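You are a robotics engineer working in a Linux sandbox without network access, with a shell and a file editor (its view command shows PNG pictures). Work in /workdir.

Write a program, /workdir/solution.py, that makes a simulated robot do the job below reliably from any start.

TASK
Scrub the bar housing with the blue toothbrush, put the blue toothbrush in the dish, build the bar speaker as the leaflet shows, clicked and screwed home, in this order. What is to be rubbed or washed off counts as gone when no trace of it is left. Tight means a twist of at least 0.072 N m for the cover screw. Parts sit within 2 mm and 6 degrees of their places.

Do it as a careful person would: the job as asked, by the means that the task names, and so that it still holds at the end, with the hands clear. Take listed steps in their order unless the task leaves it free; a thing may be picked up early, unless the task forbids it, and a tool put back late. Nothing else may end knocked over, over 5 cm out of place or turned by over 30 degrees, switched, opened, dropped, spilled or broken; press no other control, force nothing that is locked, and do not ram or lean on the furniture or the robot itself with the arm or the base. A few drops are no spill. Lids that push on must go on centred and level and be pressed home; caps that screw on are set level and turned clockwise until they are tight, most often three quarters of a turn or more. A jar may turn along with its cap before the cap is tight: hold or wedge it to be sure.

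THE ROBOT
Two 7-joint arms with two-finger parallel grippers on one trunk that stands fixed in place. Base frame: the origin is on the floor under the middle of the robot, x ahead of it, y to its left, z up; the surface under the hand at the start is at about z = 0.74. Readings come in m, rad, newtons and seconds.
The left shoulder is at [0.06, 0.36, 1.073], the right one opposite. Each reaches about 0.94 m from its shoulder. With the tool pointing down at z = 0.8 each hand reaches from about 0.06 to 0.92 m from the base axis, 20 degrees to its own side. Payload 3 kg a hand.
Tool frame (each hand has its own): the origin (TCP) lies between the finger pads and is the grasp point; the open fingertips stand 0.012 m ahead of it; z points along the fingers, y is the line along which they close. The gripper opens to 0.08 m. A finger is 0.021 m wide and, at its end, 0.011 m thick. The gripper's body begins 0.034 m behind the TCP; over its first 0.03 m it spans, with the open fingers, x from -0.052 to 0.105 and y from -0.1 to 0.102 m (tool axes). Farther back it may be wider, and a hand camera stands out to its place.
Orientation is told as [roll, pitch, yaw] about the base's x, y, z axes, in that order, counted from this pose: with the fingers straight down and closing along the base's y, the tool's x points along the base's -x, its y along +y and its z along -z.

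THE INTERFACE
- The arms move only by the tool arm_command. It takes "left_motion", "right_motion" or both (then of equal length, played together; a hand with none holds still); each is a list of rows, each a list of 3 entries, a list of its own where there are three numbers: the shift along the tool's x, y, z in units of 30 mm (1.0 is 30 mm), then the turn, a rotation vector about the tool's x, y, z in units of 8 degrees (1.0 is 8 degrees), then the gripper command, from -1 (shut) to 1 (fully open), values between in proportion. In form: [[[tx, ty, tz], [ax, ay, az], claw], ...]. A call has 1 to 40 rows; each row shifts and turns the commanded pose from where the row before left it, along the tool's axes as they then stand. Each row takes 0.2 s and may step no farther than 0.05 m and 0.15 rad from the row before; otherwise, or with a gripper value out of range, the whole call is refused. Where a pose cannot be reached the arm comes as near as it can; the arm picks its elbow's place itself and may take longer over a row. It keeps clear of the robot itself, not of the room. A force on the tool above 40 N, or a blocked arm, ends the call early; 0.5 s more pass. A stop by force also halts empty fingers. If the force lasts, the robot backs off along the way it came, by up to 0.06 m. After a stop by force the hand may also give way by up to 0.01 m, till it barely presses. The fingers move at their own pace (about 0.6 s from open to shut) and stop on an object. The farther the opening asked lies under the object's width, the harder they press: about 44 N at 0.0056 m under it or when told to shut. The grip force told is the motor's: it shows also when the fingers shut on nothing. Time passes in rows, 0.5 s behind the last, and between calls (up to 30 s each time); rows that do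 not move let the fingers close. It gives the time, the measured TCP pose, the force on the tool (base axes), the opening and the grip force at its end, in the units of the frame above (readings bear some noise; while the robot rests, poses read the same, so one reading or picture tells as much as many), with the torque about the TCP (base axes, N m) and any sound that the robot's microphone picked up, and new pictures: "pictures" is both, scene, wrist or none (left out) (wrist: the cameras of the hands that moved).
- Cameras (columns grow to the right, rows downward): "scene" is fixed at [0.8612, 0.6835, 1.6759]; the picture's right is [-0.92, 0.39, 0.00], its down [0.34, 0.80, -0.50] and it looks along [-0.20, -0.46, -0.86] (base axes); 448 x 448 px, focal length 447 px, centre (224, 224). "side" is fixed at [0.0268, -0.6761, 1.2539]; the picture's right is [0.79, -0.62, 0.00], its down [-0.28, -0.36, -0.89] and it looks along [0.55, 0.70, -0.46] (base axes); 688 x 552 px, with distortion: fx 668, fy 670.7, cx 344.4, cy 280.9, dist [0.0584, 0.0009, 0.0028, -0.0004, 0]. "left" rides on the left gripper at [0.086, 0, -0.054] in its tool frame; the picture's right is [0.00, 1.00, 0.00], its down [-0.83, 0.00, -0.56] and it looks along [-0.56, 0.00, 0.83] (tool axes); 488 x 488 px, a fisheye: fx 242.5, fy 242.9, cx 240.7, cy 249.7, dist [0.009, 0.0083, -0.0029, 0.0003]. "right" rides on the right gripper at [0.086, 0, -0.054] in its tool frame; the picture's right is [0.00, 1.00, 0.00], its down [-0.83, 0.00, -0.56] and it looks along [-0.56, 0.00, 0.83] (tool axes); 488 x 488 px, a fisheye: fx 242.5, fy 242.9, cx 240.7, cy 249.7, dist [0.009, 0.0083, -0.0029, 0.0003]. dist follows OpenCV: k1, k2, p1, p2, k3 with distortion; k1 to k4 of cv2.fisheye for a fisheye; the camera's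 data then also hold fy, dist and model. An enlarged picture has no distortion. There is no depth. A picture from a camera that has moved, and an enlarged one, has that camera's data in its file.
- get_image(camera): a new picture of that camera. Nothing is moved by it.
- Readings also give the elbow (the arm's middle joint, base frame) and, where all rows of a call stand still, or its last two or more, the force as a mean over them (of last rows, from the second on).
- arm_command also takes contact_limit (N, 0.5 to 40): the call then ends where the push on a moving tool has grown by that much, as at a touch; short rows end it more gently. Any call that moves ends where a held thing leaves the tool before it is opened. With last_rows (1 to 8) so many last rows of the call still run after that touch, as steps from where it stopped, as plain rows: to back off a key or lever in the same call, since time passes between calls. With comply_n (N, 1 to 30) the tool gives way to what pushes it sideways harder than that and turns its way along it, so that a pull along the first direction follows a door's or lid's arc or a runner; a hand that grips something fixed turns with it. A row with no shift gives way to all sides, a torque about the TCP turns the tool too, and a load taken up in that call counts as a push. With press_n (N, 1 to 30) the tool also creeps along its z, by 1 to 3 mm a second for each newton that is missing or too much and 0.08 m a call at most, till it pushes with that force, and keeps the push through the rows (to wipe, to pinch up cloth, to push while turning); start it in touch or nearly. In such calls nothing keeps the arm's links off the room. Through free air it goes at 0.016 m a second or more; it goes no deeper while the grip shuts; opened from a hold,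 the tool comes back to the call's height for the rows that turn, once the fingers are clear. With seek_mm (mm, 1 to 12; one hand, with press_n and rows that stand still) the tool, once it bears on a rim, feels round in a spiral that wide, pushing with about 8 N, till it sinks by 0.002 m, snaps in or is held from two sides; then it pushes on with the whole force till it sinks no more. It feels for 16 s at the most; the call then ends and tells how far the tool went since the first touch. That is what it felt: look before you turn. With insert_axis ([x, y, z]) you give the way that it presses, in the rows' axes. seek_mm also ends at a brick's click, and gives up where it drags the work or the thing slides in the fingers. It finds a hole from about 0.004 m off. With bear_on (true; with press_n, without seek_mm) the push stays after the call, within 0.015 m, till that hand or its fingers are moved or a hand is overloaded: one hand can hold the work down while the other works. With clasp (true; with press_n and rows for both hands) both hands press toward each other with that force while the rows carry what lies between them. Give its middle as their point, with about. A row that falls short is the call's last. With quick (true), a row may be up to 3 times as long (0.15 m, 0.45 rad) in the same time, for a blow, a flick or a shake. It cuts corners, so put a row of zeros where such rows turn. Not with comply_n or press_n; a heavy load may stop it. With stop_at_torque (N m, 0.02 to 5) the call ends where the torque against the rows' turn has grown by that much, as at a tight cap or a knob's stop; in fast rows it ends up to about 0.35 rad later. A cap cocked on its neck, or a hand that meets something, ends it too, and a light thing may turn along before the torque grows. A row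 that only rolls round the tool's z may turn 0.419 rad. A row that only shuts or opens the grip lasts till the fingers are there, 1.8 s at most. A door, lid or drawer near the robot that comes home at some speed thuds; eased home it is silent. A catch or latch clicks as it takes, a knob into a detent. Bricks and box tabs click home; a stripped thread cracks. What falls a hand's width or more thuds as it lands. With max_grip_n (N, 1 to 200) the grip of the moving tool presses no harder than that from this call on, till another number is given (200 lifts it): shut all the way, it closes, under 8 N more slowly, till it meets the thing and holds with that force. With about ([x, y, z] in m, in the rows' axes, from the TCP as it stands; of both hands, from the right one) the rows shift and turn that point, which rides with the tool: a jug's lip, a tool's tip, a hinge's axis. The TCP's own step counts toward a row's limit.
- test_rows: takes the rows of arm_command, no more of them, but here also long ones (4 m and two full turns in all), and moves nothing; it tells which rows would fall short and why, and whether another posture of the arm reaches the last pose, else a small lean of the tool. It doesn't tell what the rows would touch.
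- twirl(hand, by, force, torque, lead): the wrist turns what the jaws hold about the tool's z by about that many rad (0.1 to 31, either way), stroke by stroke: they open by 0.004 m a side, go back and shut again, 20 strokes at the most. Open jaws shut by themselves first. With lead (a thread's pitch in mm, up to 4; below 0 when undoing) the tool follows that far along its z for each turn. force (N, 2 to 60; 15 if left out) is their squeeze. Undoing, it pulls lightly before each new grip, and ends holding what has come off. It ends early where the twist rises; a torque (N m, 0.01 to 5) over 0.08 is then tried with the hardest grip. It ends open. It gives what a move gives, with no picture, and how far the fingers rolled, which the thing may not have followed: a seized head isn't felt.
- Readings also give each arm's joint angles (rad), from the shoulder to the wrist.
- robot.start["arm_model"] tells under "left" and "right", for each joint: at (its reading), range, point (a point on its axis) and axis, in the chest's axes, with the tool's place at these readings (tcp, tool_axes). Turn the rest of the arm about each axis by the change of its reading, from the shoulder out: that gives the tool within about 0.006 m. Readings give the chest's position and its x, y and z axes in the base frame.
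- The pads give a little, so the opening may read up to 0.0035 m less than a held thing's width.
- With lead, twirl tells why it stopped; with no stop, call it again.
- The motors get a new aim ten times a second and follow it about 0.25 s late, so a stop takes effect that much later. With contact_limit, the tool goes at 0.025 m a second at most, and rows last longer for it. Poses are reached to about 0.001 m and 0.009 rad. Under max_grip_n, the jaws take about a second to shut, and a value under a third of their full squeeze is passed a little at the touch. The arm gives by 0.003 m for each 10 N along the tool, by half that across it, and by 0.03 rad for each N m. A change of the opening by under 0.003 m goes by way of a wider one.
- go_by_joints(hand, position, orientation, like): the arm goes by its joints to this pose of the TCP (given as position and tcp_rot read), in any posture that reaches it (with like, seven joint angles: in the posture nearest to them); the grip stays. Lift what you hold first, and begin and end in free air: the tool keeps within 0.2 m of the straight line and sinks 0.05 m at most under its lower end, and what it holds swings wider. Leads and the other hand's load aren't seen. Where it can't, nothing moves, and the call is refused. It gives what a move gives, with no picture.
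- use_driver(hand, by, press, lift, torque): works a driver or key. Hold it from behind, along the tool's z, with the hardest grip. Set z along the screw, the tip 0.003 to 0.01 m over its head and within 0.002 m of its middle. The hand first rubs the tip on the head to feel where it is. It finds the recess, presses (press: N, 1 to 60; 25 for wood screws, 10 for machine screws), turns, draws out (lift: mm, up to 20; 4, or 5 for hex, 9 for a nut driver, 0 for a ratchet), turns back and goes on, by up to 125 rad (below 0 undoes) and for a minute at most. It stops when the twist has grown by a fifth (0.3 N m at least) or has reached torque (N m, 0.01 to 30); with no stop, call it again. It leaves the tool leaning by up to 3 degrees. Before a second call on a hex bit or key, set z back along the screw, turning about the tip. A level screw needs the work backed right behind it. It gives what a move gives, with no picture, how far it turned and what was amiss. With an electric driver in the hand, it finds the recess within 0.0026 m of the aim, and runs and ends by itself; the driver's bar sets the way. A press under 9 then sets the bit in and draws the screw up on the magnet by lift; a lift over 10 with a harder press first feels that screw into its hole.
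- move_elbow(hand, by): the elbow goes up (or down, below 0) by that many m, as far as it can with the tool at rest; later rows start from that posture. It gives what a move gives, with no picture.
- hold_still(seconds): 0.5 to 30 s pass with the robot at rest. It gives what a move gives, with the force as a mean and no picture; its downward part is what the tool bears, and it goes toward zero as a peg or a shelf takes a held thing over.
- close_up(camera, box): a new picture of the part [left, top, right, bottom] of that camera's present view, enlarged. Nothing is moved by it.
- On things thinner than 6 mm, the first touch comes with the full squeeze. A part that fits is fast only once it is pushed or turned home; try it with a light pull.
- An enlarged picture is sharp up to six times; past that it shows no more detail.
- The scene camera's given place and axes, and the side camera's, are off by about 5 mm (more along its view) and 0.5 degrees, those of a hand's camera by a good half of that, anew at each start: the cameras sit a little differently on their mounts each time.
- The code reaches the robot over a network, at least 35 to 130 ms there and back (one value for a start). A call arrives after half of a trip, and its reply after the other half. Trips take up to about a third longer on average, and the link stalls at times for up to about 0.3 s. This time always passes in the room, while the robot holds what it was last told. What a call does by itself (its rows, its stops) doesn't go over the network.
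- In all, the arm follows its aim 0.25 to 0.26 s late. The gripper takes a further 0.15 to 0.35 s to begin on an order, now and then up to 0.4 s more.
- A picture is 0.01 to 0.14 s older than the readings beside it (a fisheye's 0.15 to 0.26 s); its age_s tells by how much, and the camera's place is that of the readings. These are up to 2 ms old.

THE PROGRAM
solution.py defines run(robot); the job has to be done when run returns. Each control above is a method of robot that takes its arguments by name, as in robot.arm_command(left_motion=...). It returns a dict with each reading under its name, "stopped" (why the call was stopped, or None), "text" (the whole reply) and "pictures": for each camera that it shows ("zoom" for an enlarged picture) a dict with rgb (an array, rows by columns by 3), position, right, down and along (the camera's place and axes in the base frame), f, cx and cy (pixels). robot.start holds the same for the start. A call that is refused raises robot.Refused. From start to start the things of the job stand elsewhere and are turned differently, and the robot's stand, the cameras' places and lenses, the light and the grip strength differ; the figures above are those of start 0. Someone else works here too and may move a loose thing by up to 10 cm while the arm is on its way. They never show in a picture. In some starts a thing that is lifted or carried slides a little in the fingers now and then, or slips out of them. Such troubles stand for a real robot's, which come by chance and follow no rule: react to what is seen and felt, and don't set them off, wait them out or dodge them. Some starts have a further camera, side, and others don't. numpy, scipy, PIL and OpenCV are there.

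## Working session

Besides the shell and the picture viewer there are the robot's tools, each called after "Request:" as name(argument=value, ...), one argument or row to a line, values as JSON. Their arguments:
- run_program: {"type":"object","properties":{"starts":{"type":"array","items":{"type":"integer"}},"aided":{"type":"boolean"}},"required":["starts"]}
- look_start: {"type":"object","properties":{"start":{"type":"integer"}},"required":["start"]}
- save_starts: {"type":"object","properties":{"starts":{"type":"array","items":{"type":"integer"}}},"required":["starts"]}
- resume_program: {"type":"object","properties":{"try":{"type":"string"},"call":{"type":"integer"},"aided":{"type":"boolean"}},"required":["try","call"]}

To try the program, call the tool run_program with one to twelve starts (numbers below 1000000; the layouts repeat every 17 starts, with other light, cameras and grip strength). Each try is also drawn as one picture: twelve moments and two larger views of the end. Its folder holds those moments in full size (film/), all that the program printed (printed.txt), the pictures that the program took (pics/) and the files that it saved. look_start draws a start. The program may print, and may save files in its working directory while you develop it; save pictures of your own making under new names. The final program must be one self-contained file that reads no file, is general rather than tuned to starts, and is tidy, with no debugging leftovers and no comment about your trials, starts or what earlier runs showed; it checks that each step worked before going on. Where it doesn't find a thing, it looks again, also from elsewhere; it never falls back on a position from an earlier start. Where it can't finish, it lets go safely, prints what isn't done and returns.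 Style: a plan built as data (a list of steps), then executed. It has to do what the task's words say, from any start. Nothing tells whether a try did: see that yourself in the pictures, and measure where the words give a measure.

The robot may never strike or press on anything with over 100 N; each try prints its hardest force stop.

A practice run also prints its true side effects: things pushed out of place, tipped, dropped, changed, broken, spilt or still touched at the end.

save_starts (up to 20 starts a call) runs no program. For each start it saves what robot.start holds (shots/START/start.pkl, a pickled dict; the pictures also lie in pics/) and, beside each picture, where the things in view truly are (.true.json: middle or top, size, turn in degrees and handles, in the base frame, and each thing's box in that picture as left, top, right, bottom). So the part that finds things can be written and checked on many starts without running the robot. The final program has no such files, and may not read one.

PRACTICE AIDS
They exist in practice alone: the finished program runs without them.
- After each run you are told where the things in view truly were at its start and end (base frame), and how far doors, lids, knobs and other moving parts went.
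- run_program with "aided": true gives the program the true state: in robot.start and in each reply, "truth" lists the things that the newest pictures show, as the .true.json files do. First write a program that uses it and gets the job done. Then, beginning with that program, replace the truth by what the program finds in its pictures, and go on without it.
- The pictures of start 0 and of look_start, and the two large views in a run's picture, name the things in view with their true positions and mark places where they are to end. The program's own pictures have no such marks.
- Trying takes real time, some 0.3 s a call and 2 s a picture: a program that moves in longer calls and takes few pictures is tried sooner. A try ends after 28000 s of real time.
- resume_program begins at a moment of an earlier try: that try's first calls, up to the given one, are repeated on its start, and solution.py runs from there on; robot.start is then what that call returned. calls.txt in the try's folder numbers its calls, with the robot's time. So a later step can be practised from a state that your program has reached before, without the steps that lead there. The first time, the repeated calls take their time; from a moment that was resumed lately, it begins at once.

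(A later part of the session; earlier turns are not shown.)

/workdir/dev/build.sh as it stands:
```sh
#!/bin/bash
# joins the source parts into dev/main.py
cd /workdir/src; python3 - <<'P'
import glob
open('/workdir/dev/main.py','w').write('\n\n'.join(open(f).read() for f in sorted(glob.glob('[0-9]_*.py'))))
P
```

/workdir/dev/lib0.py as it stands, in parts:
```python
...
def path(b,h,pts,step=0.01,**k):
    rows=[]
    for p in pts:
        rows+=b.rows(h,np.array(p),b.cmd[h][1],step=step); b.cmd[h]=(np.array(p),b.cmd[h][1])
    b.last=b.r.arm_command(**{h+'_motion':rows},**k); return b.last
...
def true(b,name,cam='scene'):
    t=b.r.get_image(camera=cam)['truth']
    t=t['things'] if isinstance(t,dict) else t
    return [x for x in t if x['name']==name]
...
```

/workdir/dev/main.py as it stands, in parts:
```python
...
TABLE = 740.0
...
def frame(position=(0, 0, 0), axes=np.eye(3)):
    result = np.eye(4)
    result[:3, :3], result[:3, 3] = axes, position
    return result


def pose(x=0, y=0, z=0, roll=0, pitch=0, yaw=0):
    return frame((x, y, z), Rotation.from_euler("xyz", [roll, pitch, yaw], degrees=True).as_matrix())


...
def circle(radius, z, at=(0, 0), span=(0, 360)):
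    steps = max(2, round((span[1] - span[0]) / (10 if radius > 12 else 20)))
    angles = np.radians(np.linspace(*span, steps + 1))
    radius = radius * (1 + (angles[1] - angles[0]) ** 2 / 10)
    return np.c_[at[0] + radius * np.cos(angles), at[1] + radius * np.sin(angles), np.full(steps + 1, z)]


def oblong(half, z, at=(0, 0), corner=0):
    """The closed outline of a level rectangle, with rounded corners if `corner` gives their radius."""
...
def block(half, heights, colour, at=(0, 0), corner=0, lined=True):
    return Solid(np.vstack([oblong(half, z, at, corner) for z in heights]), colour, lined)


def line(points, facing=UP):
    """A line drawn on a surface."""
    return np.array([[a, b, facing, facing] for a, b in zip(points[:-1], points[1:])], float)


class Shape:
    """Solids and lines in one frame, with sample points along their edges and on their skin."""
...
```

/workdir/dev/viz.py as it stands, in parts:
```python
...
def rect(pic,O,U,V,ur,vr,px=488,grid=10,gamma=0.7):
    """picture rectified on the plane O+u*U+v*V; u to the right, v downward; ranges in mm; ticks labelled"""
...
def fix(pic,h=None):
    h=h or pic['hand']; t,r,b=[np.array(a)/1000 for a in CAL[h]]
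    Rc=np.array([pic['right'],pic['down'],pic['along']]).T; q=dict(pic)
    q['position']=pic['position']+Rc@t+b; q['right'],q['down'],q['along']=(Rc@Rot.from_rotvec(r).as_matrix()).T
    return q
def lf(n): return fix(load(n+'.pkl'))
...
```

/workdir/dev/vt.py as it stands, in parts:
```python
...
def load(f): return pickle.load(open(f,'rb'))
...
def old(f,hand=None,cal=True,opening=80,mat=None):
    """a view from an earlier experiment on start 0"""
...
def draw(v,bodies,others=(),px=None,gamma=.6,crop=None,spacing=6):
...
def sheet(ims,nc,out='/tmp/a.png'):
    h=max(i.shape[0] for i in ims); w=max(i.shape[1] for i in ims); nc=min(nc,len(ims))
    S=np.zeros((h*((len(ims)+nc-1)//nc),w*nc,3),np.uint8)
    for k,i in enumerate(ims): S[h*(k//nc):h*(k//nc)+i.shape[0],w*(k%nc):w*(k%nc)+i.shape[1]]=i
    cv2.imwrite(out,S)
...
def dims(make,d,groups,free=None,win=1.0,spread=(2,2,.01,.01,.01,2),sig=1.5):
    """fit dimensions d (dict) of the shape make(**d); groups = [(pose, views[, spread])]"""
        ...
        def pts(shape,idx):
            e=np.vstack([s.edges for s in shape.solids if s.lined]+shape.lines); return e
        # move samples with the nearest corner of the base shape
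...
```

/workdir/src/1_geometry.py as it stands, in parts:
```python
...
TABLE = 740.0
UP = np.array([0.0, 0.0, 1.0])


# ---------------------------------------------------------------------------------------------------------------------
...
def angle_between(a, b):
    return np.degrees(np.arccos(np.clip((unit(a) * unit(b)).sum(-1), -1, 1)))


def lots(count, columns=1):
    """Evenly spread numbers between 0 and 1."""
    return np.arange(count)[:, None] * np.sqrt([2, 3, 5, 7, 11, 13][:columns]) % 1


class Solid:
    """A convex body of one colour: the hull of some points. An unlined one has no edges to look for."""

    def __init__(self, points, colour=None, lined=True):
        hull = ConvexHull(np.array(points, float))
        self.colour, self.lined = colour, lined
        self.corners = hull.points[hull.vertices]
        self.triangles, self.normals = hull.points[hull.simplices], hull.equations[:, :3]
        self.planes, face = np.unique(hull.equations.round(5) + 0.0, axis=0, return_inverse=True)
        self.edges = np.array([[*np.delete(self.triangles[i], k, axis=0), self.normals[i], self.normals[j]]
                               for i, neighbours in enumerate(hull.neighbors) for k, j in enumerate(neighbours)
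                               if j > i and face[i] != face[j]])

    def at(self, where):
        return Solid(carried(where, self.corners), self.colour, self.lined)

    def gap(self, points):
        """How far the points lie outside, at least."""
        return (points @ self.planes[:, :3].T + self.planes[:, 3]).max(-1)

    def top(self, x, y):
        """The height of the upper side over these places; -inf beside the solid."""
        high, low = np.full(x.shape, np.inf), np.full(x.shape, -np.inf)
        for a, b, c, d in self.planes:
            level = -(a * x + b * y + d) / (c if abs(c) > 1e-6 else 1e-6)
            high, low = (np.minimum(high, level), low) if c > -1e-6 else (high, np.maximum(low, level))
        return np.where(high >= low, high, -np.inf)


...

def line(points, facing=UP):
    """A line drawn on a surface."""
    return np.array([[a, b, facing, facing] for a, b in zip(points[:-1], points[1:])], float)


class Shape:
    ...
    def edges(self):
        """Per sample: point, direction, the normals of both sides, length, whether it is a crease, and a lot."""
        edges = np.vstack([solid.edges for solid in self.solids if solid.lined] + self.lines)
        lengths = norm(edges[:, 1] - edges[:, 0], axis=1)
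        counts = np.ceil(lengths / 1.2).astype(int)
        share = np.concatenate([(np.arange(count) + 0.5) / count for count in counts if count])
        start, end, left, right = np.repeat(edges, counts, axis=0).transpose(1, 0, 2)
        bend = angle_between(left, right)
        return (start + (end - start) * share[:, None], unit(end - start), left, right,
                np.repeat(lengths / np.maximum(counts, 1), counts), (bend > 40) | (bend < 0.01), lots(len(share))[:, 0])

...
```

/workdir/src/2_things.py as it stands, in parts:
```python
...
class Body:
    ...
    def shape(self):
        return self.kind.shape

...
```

View /tmp/a.png

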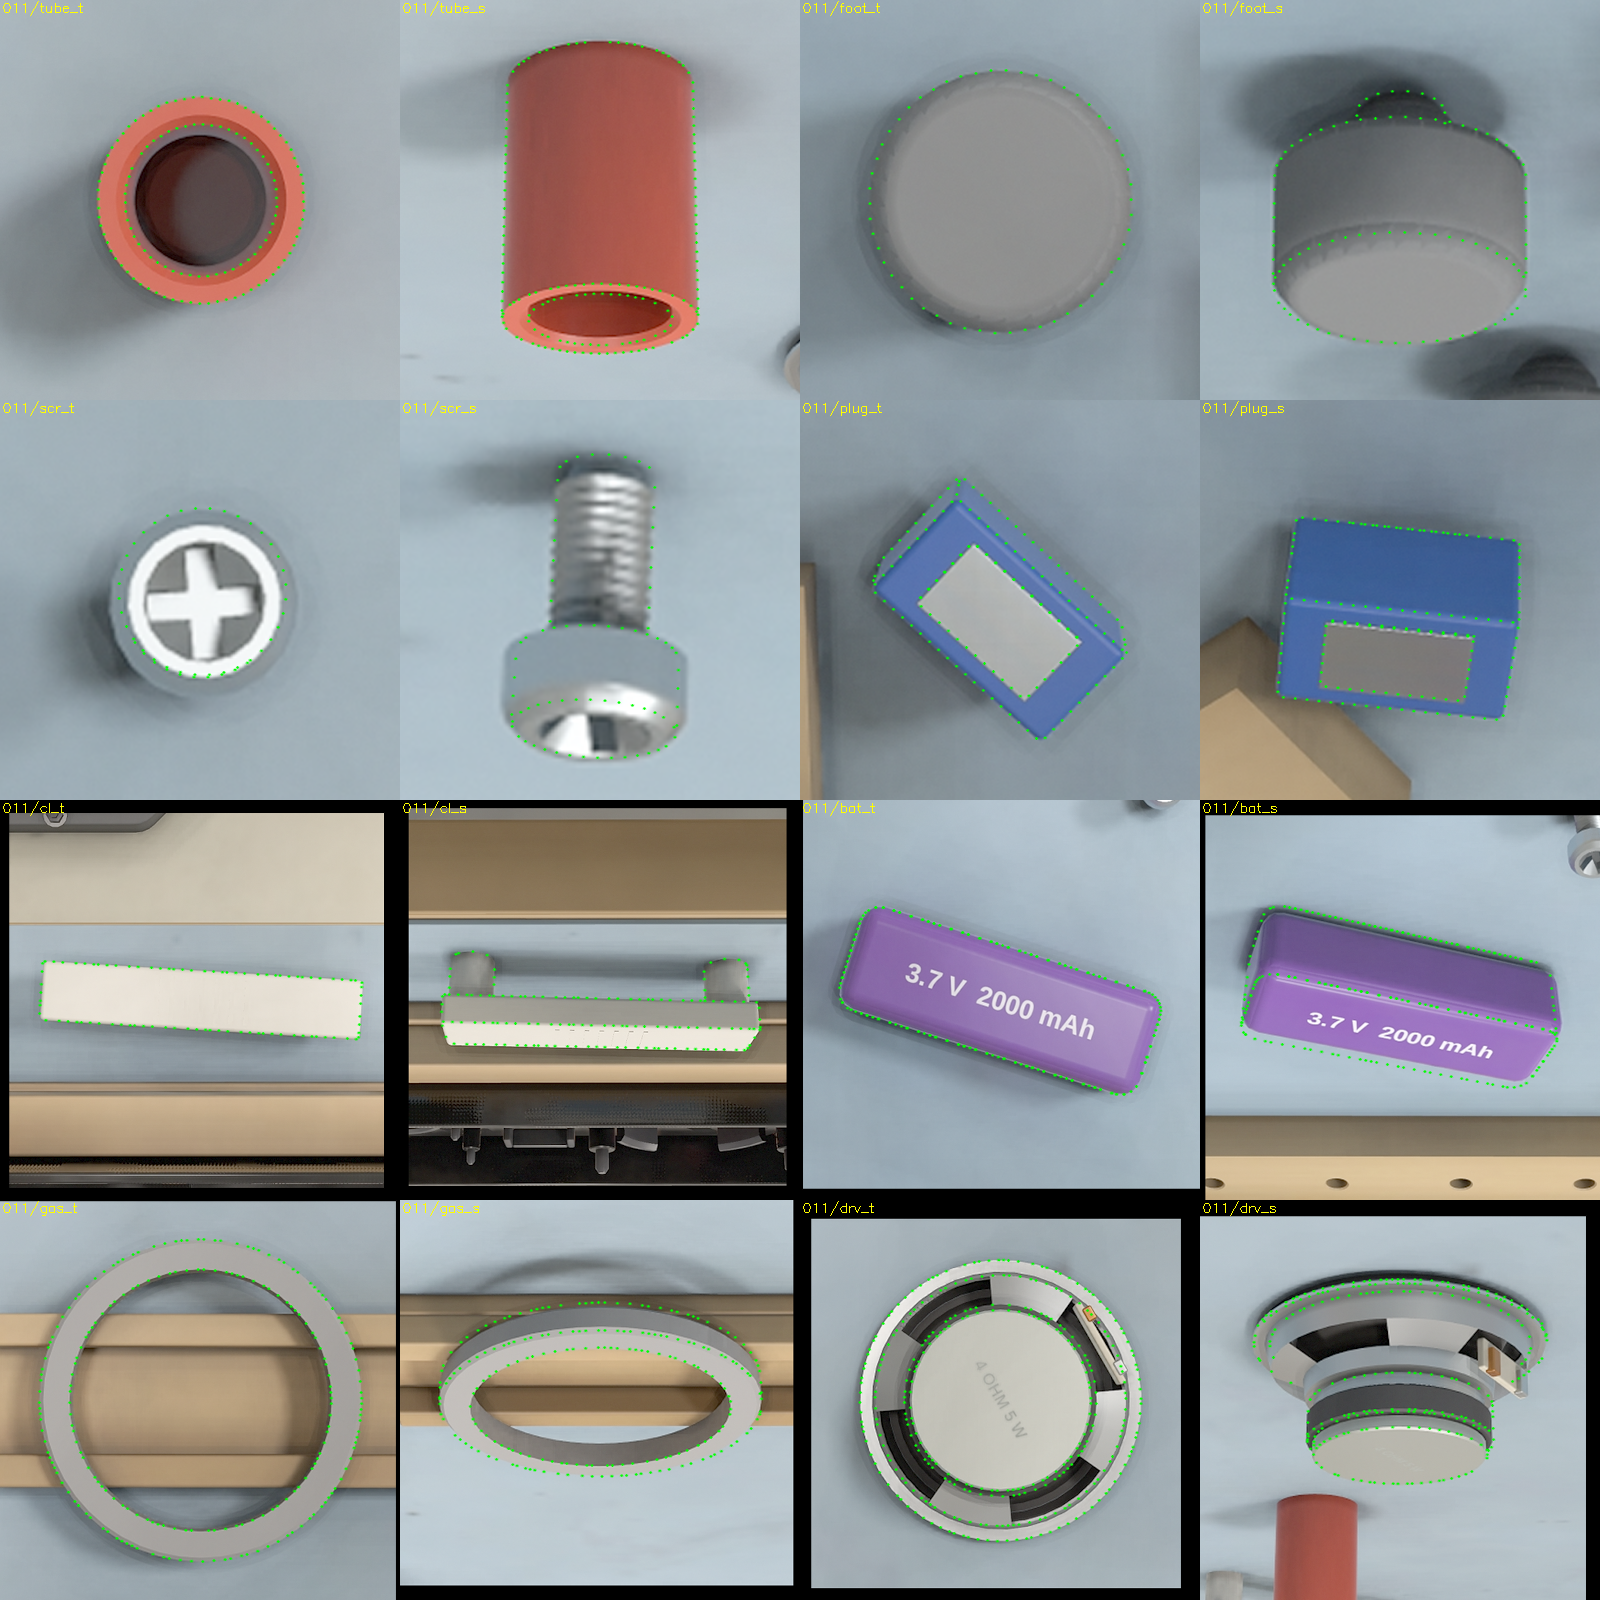

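```bash
cd /workdir; cat > /tmp/t.py <<'E'
import sys; sys.path.insert(0,'/workdir/dev')
from vt import *
import inspect
def D(f): return {k:v.default for k,v in inspect.signature(f).parameters.items()}
R=[]
def board(a=25,b=35,sx=11,sy=-8,sa=5.15,sb=9.6,sh=7.4,ia=2.1,ib=6.6,hx=-9,hy=10,ha=8,hb=9.75,hh=13.3,r=2,rb=3,px=19,py=29):
    z=1.6
    return Shape(block((a,b),(0,z),'g'),block((sa,sb),(z,z+sh),'w',(sx,sy)),line(oblong((ia,ib),z+sh,(sx,sy))),block((ha,hb),(z,z+hh),'g',(hx,hy)),*[line(circle(q,z,at)) for q in (r,rb) for at in ((0,-py),(px,py),(-px,py))])
T=frame((447.3,-248.8,748.3),Rotation.from_euler('ZYX',(165.86,9.06,-2.7),degrees=True).as_matrix())@pose(yaw=90)@pose(z=-1.6)
R+=dims(board,D(board),[(T,[old('011/bd_t'),old('011/bd_s')],(1,1,1,1,1,1))],win=.5)
def cover(a=47.8,b=199.7,z0=4.2,z1=6.6,ha=27.7,hh=27.4,r=3.,rf=4.4,hx=38.5,hy=181,la=13,lb=26,s0=61,sp=6.5,sw=1.1,sl=15.5):
    return Shape(block((a,b),(z0,z1),'g'),block((ha,b),(z1,hh),'g'),line(oblong((la,lb),hh)),*[line(circle(r,z1,(s*hx,t*hy))) for s in (-1,1) for t in (-1,1)],*[line(circle(rf,hh,(0,t*hy))) for t in (-1,1)],*[line(oblong((sl,sw),hh,(0,t*(s0+sp*k)))) for t in (-1,1) for k in range(10)])
sv=[old('/workdir/runs/008_start0/s%d.pkl'%k,'left' if k<6 else 'right') for k in range(10)]
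for k,v in enumerate(sv): v.name='s%d'%k
d=D(cover); d.update(s0=88,sp=6.5)
cv=[old('011/cov_t'),old('011/cov_s'),sv[5],sv[3],sv[7]]
tr=[t for t in load('/workdir/runs/008_start0/s5.pkl')['truth'] if 'cover' in t['name']] if load('/workdir/runs/008_start0/s5.pkl').get('truth') else None; print(tr)
R+=dims(cover,d,[(pose(659.5,106,TABLE,yaw=0),cv)],free=['a','b','z1','ha','hh','r','rf','la','lb'],win=1.5)
ims=[draw(v,[b],px=400,spacing=8) for b,vs in R for v in vs]
ims+=[draw(old('011/'+n),[],px=400) for n in 'br_t br_s br_h dish_t fix_t fix_s rail_t tool_t tool_s'.split()]
sheet(ims,4)
E
python3 /tmp/t.py
```

```text
a=24.98(0.04), b=35.03(0.05), sx=10.91(0.07), sy=-7.94(0.09), sa=5.06(0.06), sb=9.55(0.08), sh=7.33(0.16), ia=2.05(0.08), ib=6.58(0.14), hx=-9.13(0.10), hy=10.07(0.08), ha=8.05(0.08), hb=9.73(0.06), hh=13.16(0.16), r=1.97(0.08), rb=3.16(0.06), px=19.01(0.09), py=29.07(0.07) | support 0.77 [ 447.53 -248.73    6.84    9.17    2.55 -103.8 ]
[{'name': 'bar cover', 'centre': [0.659, 0.106, 0.754], 'size': [0.4, 0.096, 0.028], 'yaw': -90.0, 'tilt': 0, 'foot_top_z': [0.74, 0.767]}]
a=48.64(0.04), b=199.77(0.07), z1=4.21(0.08), ha=27.79(0.04), hh=27.30(0.05), r=3.46(0.14), rf=4.43(0.11), la=12.09(0.21), lb=24.54(0.39) | support 0.52 [658.88 106.17   0.    -0.02  -0.    -0.43]
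```

View /tmp/a.png

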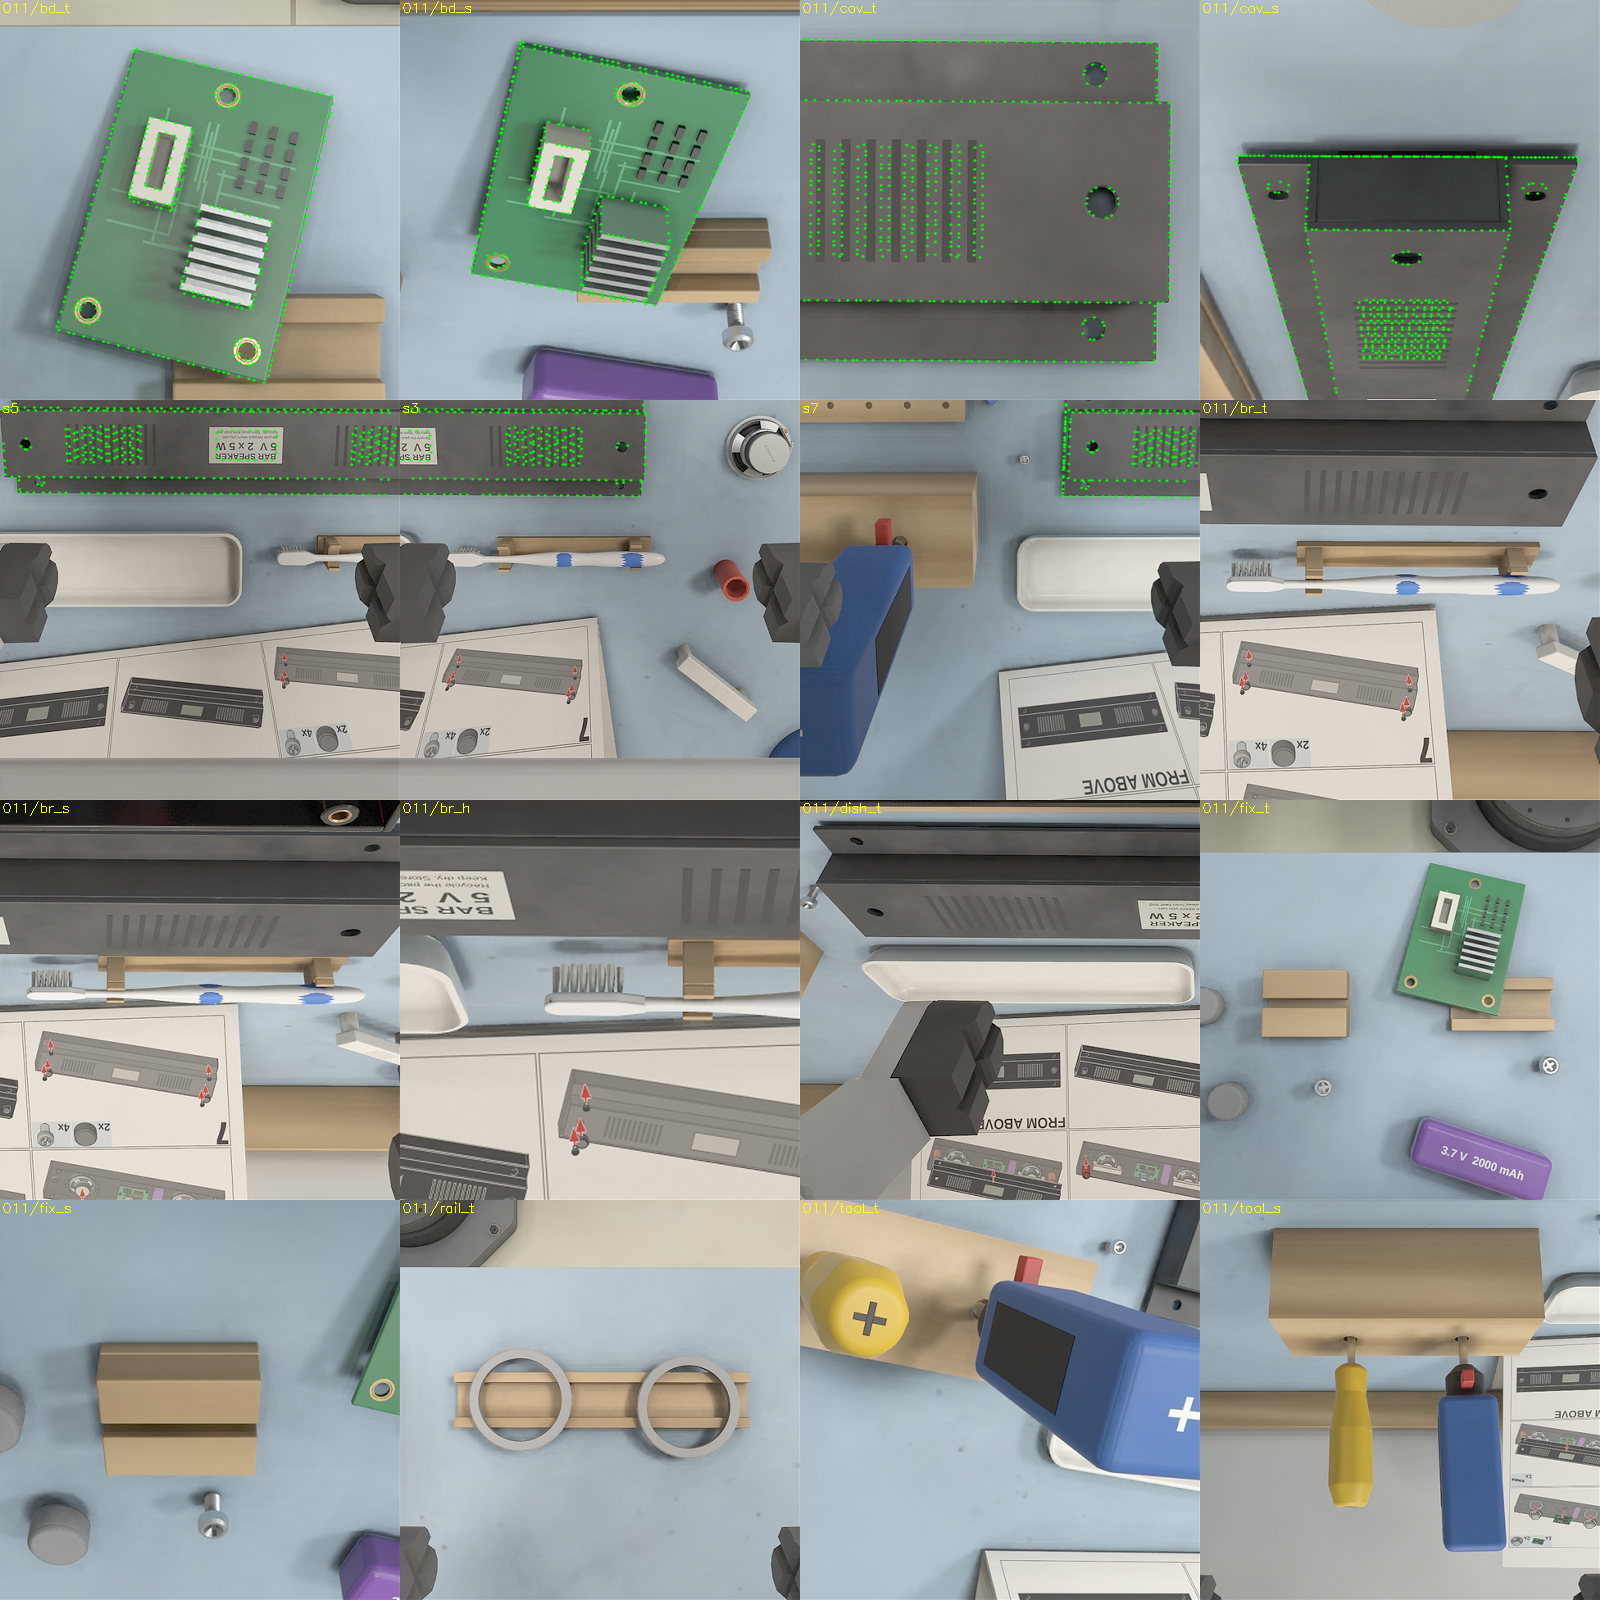

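```bash
cd /workdir; cat > /tmp/t.py <<'E'
import sys; sys.path.insert(0,'/workdir/dev')
from viz import *
import os; os.chdir('/workdir/runs/011_start0')
S=lambda k:fix(load('../008_start0/s%d.pkl'%k),'left' if k<6 else 'right')
a=[rect(lf('cov_t'),[.6589,.1062,.7673],Y,X,(95,205),(-55,55),px=530),
rect(S(5),[.6589,.1062,.7673],Y,X,(-160,50),(-60,60),px=1060)]
b=[rect(lf('br_t'),[.76,.229,.7615],Y,X,(-105,105),(-25,25),px=1590)]
c=[rect(lf('br_s'),[.76,.229,.74],Y,-Z,(-105,105),(-35,5),px=1590)]
d=[rect(lf('tool_s'),[.72,-.223,.74],Y,-Z,(-140,60),(-240,10),px=530,grid=20),rect(fix(load('../029_start0/tool_s2.pkl')),[.72,-.223,.74],X,-Z,(-60,60),(-240,10),px=530,grid=20),rect(S(2),[.515,.07,.749],Y,X,(100,260),(-80,80),px=530)]
rows=[np.hstack([np.pad(i,((0,max(j.shape[0] for j in r)-i.shape[0]),(0,0),(0,0))) for i in r]) for r in (a,b,c,d)]
sheet(rows[:1],1); W=1600
cv2.imwrite('/tmp/a.png',np.vstack([np.pad(r,((0,0),(0,W-r.shape[1]),(0,0))) for r in rows]))
E
python3 /tmp/t.py; python3 - <<'E'
import json
for t in json.load(open('/workdir/shots/0/pics/000_scene.true.json')): print(t if isinstance(t,str) else {k:v for k,v in t.items() if k!='box'})
E
```

```text
time_s
things
```

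View /tmp/a.png

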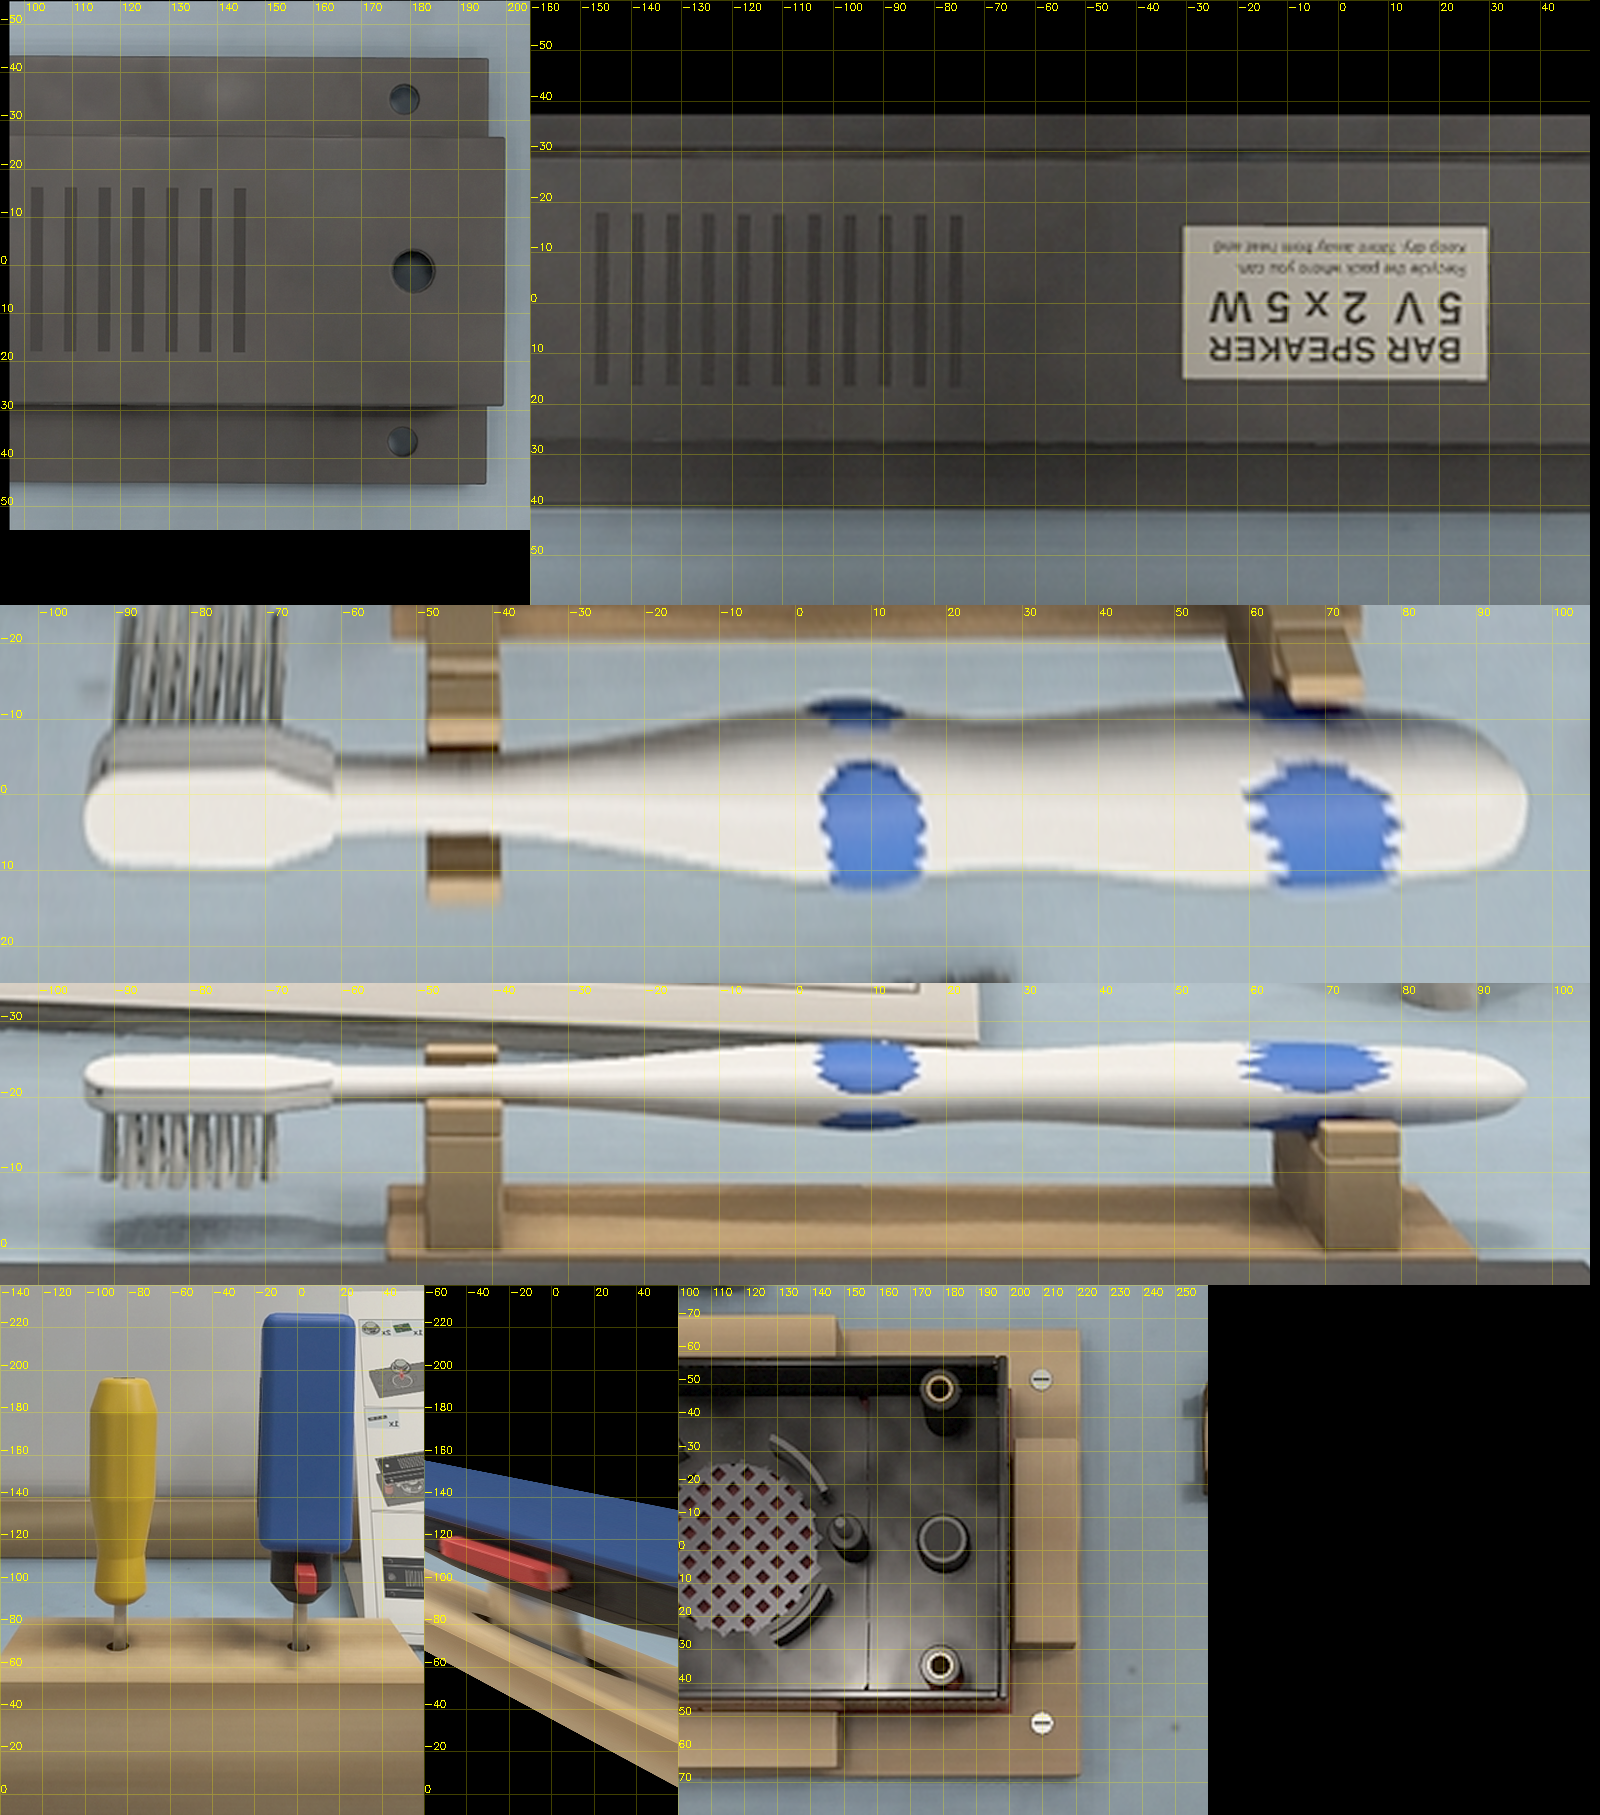

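```bash
cd /workdir; python3 - <<'E'
import re
s=open('src/1_geometry.py').read()
s=s.replace('''An unlined one has no edges to look for."""''','''An unlined one shows no creases."""''')
s=s.replace('''                               if j > i and face[i] != face[j]])
''','''                               if j > i and face[i] != face[j]])
        self.edges = self.edges[lined | (angle_between(self.edges[:, 2], self.edges[:, 3]) < CREASE)]
''')
s=s.replace("for solid in self.solids if solid.lined] + self.lines)","for solid in self.solids] + self.lines)")
s=s.replace("(bend > 40) | (bend < 0.01), lots(len(share))[:, 0])","(bend > CREASE) | (bend < 0.01),\n                lots(len(share))[:, 0])")
s=s.replace("UP = np.array([0.0, 0.0, 1.0])\n","UP = np.array([0.0, 0.0, 1.0])\nCREASE = 40  # a sharper bend between two faces shows as a line\n")
s=s.replace('''def line(points''','''def pillow(half, heights, rounding, colour):
    """A block with all its edges rounded."""
    return Solid(np.vstack([oblong(np.subtract(half, rounding * (1 - np.cos(angle))), z, corner=rounding * np.cos(angle))
                            for angle in np.radians([0, 28, 56, 84]) for sag in [rounding * (1 - np.sin(angle))]
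                            for z in (heights[0] + sag, heights[1] - sag)]), colour)


def line(points''')
open('src/1_geometry.py','w').write(s)
s=open('dev/vt.py').read()
s=s.replace(" if s.lined","")
open('dev/vt.py','w').write(s)
E
dev/build.sh; cat > /tmp/h.py <<'E'
import sys; sys.path.insert(0,'/workdir/dev')
from vt import *
import inspect
def D(f): return {k:v.default for k,v in inspect.signature(f).parameters.items()}
R=[]
sv=[old('/workdir/runs/008_start0/s%d.pkl'%k,'left' if k<6 else 'right') for k in range(10)]
for k,v in enumerate(sv): v.name='s%d'%k
O=lambda s:[old(n if '/' in n else '011/'+n) for n in s.split()]
E
cat > /tmp/t.py <<'E'
exec(open('/tmp/h.py').read())
def cover(a=47.8,b=199.7,z0=4.2,z1=6.6,ha=27.7,hh=27.4,r=3.4,rf=4.4,hx=38.5,hy=181,la=15,lb=30,s0=75,sp=7,sw=1.2,sl=17):
    return Shape(block((a,b),(z0,z1),'g'),block((ha,b),(z1,hh),'g'),line(oblong((la,lb),hh)),*[line(circle(r,z1,(s*hx,t*hy))) for s in (-1,1) for t in (-1,1)],*[line(circle(rf,hh,(0,t*hy))) for t in (-1,1)],*[line(oblong((sl,sw),hh,(0,t*(s0+sp*k)))) for t in (-1,1) for k in range(11)])
dims(cover,D(cover),[(pose(659,106.1,TABLE,yaw=-.4),O('cov_t cov_s br_t br_s dish_t br_h'))],win=.5)
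def brush(w0=2.6,h0=2.4,w1=2.7,h1=2.4,w2=4.3,h2=3.8,w3=6.6,h3=5.5,w4=5.7,h4=4.8,w5=6.7,h5=5.6,w6=5,h6=4.2,e=95.5,hw=6,hz0=-2.6,hz1=2.6,t=-94,b0=-92,b1=-68,bw=4.5,bz=-12.5):
    prof=[(-62,w0,h0),(-42,w1,h1),(-20,w2,h2),(7,w3,h3),(28,w4,h4),(67,w5,h5),(86,w6,h6),(e,1.5,1.2)]
    rings=[circle(1,0)[:,[0,2,1]]*(w,0,h)+(0,y,0) for y,w,h in prof]
    head=[(s*x,y,z) for s in (-1,1) for x,y in ((w0,-61),(hw,-69),(hw,t+4),(hw-2.5,t)) for z in (hz0,hz1)]
    return Shape(*[Solid(np.vstack(p),'w',False) for p in zip(rings,rings[1:])],Solid(head,'w'),block((bw,(b1-b0)/2),(bz,hz0),'g',(0,(b0+b1)/2)))
R+=dims(brush,D(brush),[(pose(760,229,761.5),O('br_t br_s br_h')+[sv[3],sv[5]],(1,.01,1,.01,.01,.5))],win=.7)
def nest(a=68,b=221,h=9,i=49,o=65,l=148,rh=21,ew=30,ei=201,eo=217,sx=52,sy=210,sr=3.4):
    return Shape(block((a,b),(0,h),'t'),*[block(((o-i)/2,l),(h,rh),'t',(s*(o+i)/2,0)) for s in (-1,1)],*[block((ew,(eo-ei)/2),(h,rh),'t',(0,s*(eo+ei)/2)) for s in (-1,1)],*[line(circle(sr,h+.5,(s*sx,t*sy))) for s in (-1,1) for t in (-1,1)],block((47.8,199.7),(h,35),'d',lined=False))
cs=[old('010/c_%s%d%d'%(h,i,j)) for h in ('left','right') for i in range(4) for j in (0,1)]
r=dims(nest,D(nest),[(pose(515,70,TABLE),cs+[sv[2],sv[4],sv[6]])],win=1.5); R+=[(r[0][0],[cs[3],cs[5],sv[4]])]
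def dish(a=36,b=122,h=15,c=14,w=3,a0=33): return Shape(Solid(np.vstack([oblong((a0,b-a+a0),0,corner=c-2),oblong((a,b),h,corner=c)]),'w'),line(oblong((a-w,b-w),h,corner=c-w)))
r=dims(dish,D(dish),[(pose(775,-15,TABLE),O('dish_t br_h')+[sv[5],sv[7]])],win=1.5); R+=[(r[0][0],r[0][1][::2])]
def bl(a,b,h): return Shape(block((a,b),(0,h),'t'))
r=dims(bl,dict(a=35,b=95,h=70),[(pose(720,-265,TABLE),O('tool_s tool_t')+[sv[7],sv[9]])],win=2); R+=[(r[0][0],r[0][1][::2])]
r=dims(bl,dict(a=14,b=95,h=14),[(pose(624,-280,TABLE),O('bat_s plug_s')+sv[6:])],win=2); R+=[(r[0][0],r[0][1][2:3])]
def ch(a,b,h,w,f): return Shape(block((a,b),(0,f),'t',lined=False),*[block((w/2,b),(0,h),'t',(s*(a-w/2),0)) for s in (-1,1)])
r=dims(ch,dict(a=16,b=20,h=14,w=14,f=2),[(pose(480,-330,TABLE),O('fix_s fix_t')+sv[8:9])],win=1.5); R+=[(r[0][0],r[0][1][:1])]
r=dims(ch,dict(a=12.5,b=25,h=10,w=5,f=3),[(pose(480,-236,TABLE),O('bd_s bd_t fix_t')+sv[6:7])],win=1.5); R+=[(r[0][0],r[0][1][2:3])]
r=dims(ch,dict(a=14,b=85,h=9.8,w=5,f=3),[(pose(480,415,TABLE),O('rail_t gas_s gas_t')+sv[0:1])],win=1.5); R+=[(r[0][0],r[0][1][:1])]
sheet([draw(v,[b],px=400,spacing=8) for b,vs in R for v in vs],4)
E
python3 /tmp/t.py
```

```text
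a=48.01(0.04), b=200.34(0.07), z0=4.32(0.09), z1=6.75(0.05), ha=27.87(0.04), hh=27.29(0.03), r=3.35(0.12), rf=4.33(0.12), hx=38.55(0.16), hy=181.41(0.12), la=13.55(0.20), lb=29.92(0.14), s0=75.17(0.06), sp=7.01(0.01), sw=1.29(0.02), sl=17.06(0.10) | support 0.69 [659.18 105.53   0.    -0.03  -0.01  -0.31]
w0=3.09(0.41), h0=2.33(0.26), w1=2.21(0.41), h1=2.52(0.17), w2=4.18(0.43), h2=3.51(0.19), w3=6.40(0.57), h3=5.58(0.29), w4=5.03(0.46), h4=4.29(0.24), w5=6.64(0.52), h5=5.72(0.29), w6=5.42(0.61), h6=4.66(0.35), e=97.55(1.10), hw=6.33(0.19), hz0=-1.02(0.16), hz1=1.93(0.11), t=-93.40(0.25), b0=-90.96(0.23), b1=-68.48(0.20), bw=5.22(0.78), bz=-11.72(0.39) | support 0.73 [760.2  229.    21.41  -0.01  -0.    -0.02]
a=67.78(0.03), b=221.82(0.03), h=7.20(0.10), i=49.77(0.05), o=65.60(0.05), l=149.71(0.05), rh=21.36(0.08), ew=29.71(0.04), ei=201.93(0.03), eo=219.81(0.03), sx=52.10(0.05), sy=210.05(0.06), sr=3.10(0.04) | support 0.62 [515.1   70.33   0.01  -0.08   0.     0.01]Traceback (most recent call last):
  File "/tmp/t.py", line 16, in <module>
    r=dims(dish,D(dish),[(pose(775,-15,TABLE),O('dish_t br_h')+[sv[5],sv[7]])],win=1.5); R+=[(r[0][0],r[0][1][::2])]
  File "/workdir/dev/vt.py", line 47, in dims
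    N0=nodes(S); D=[(nodes(a)-N0)/.02 for a in alts]
                     ~~~~~~~~^~~
ValueError: operands could not be broadcast together with shapes (122,3) (102,3) 
```

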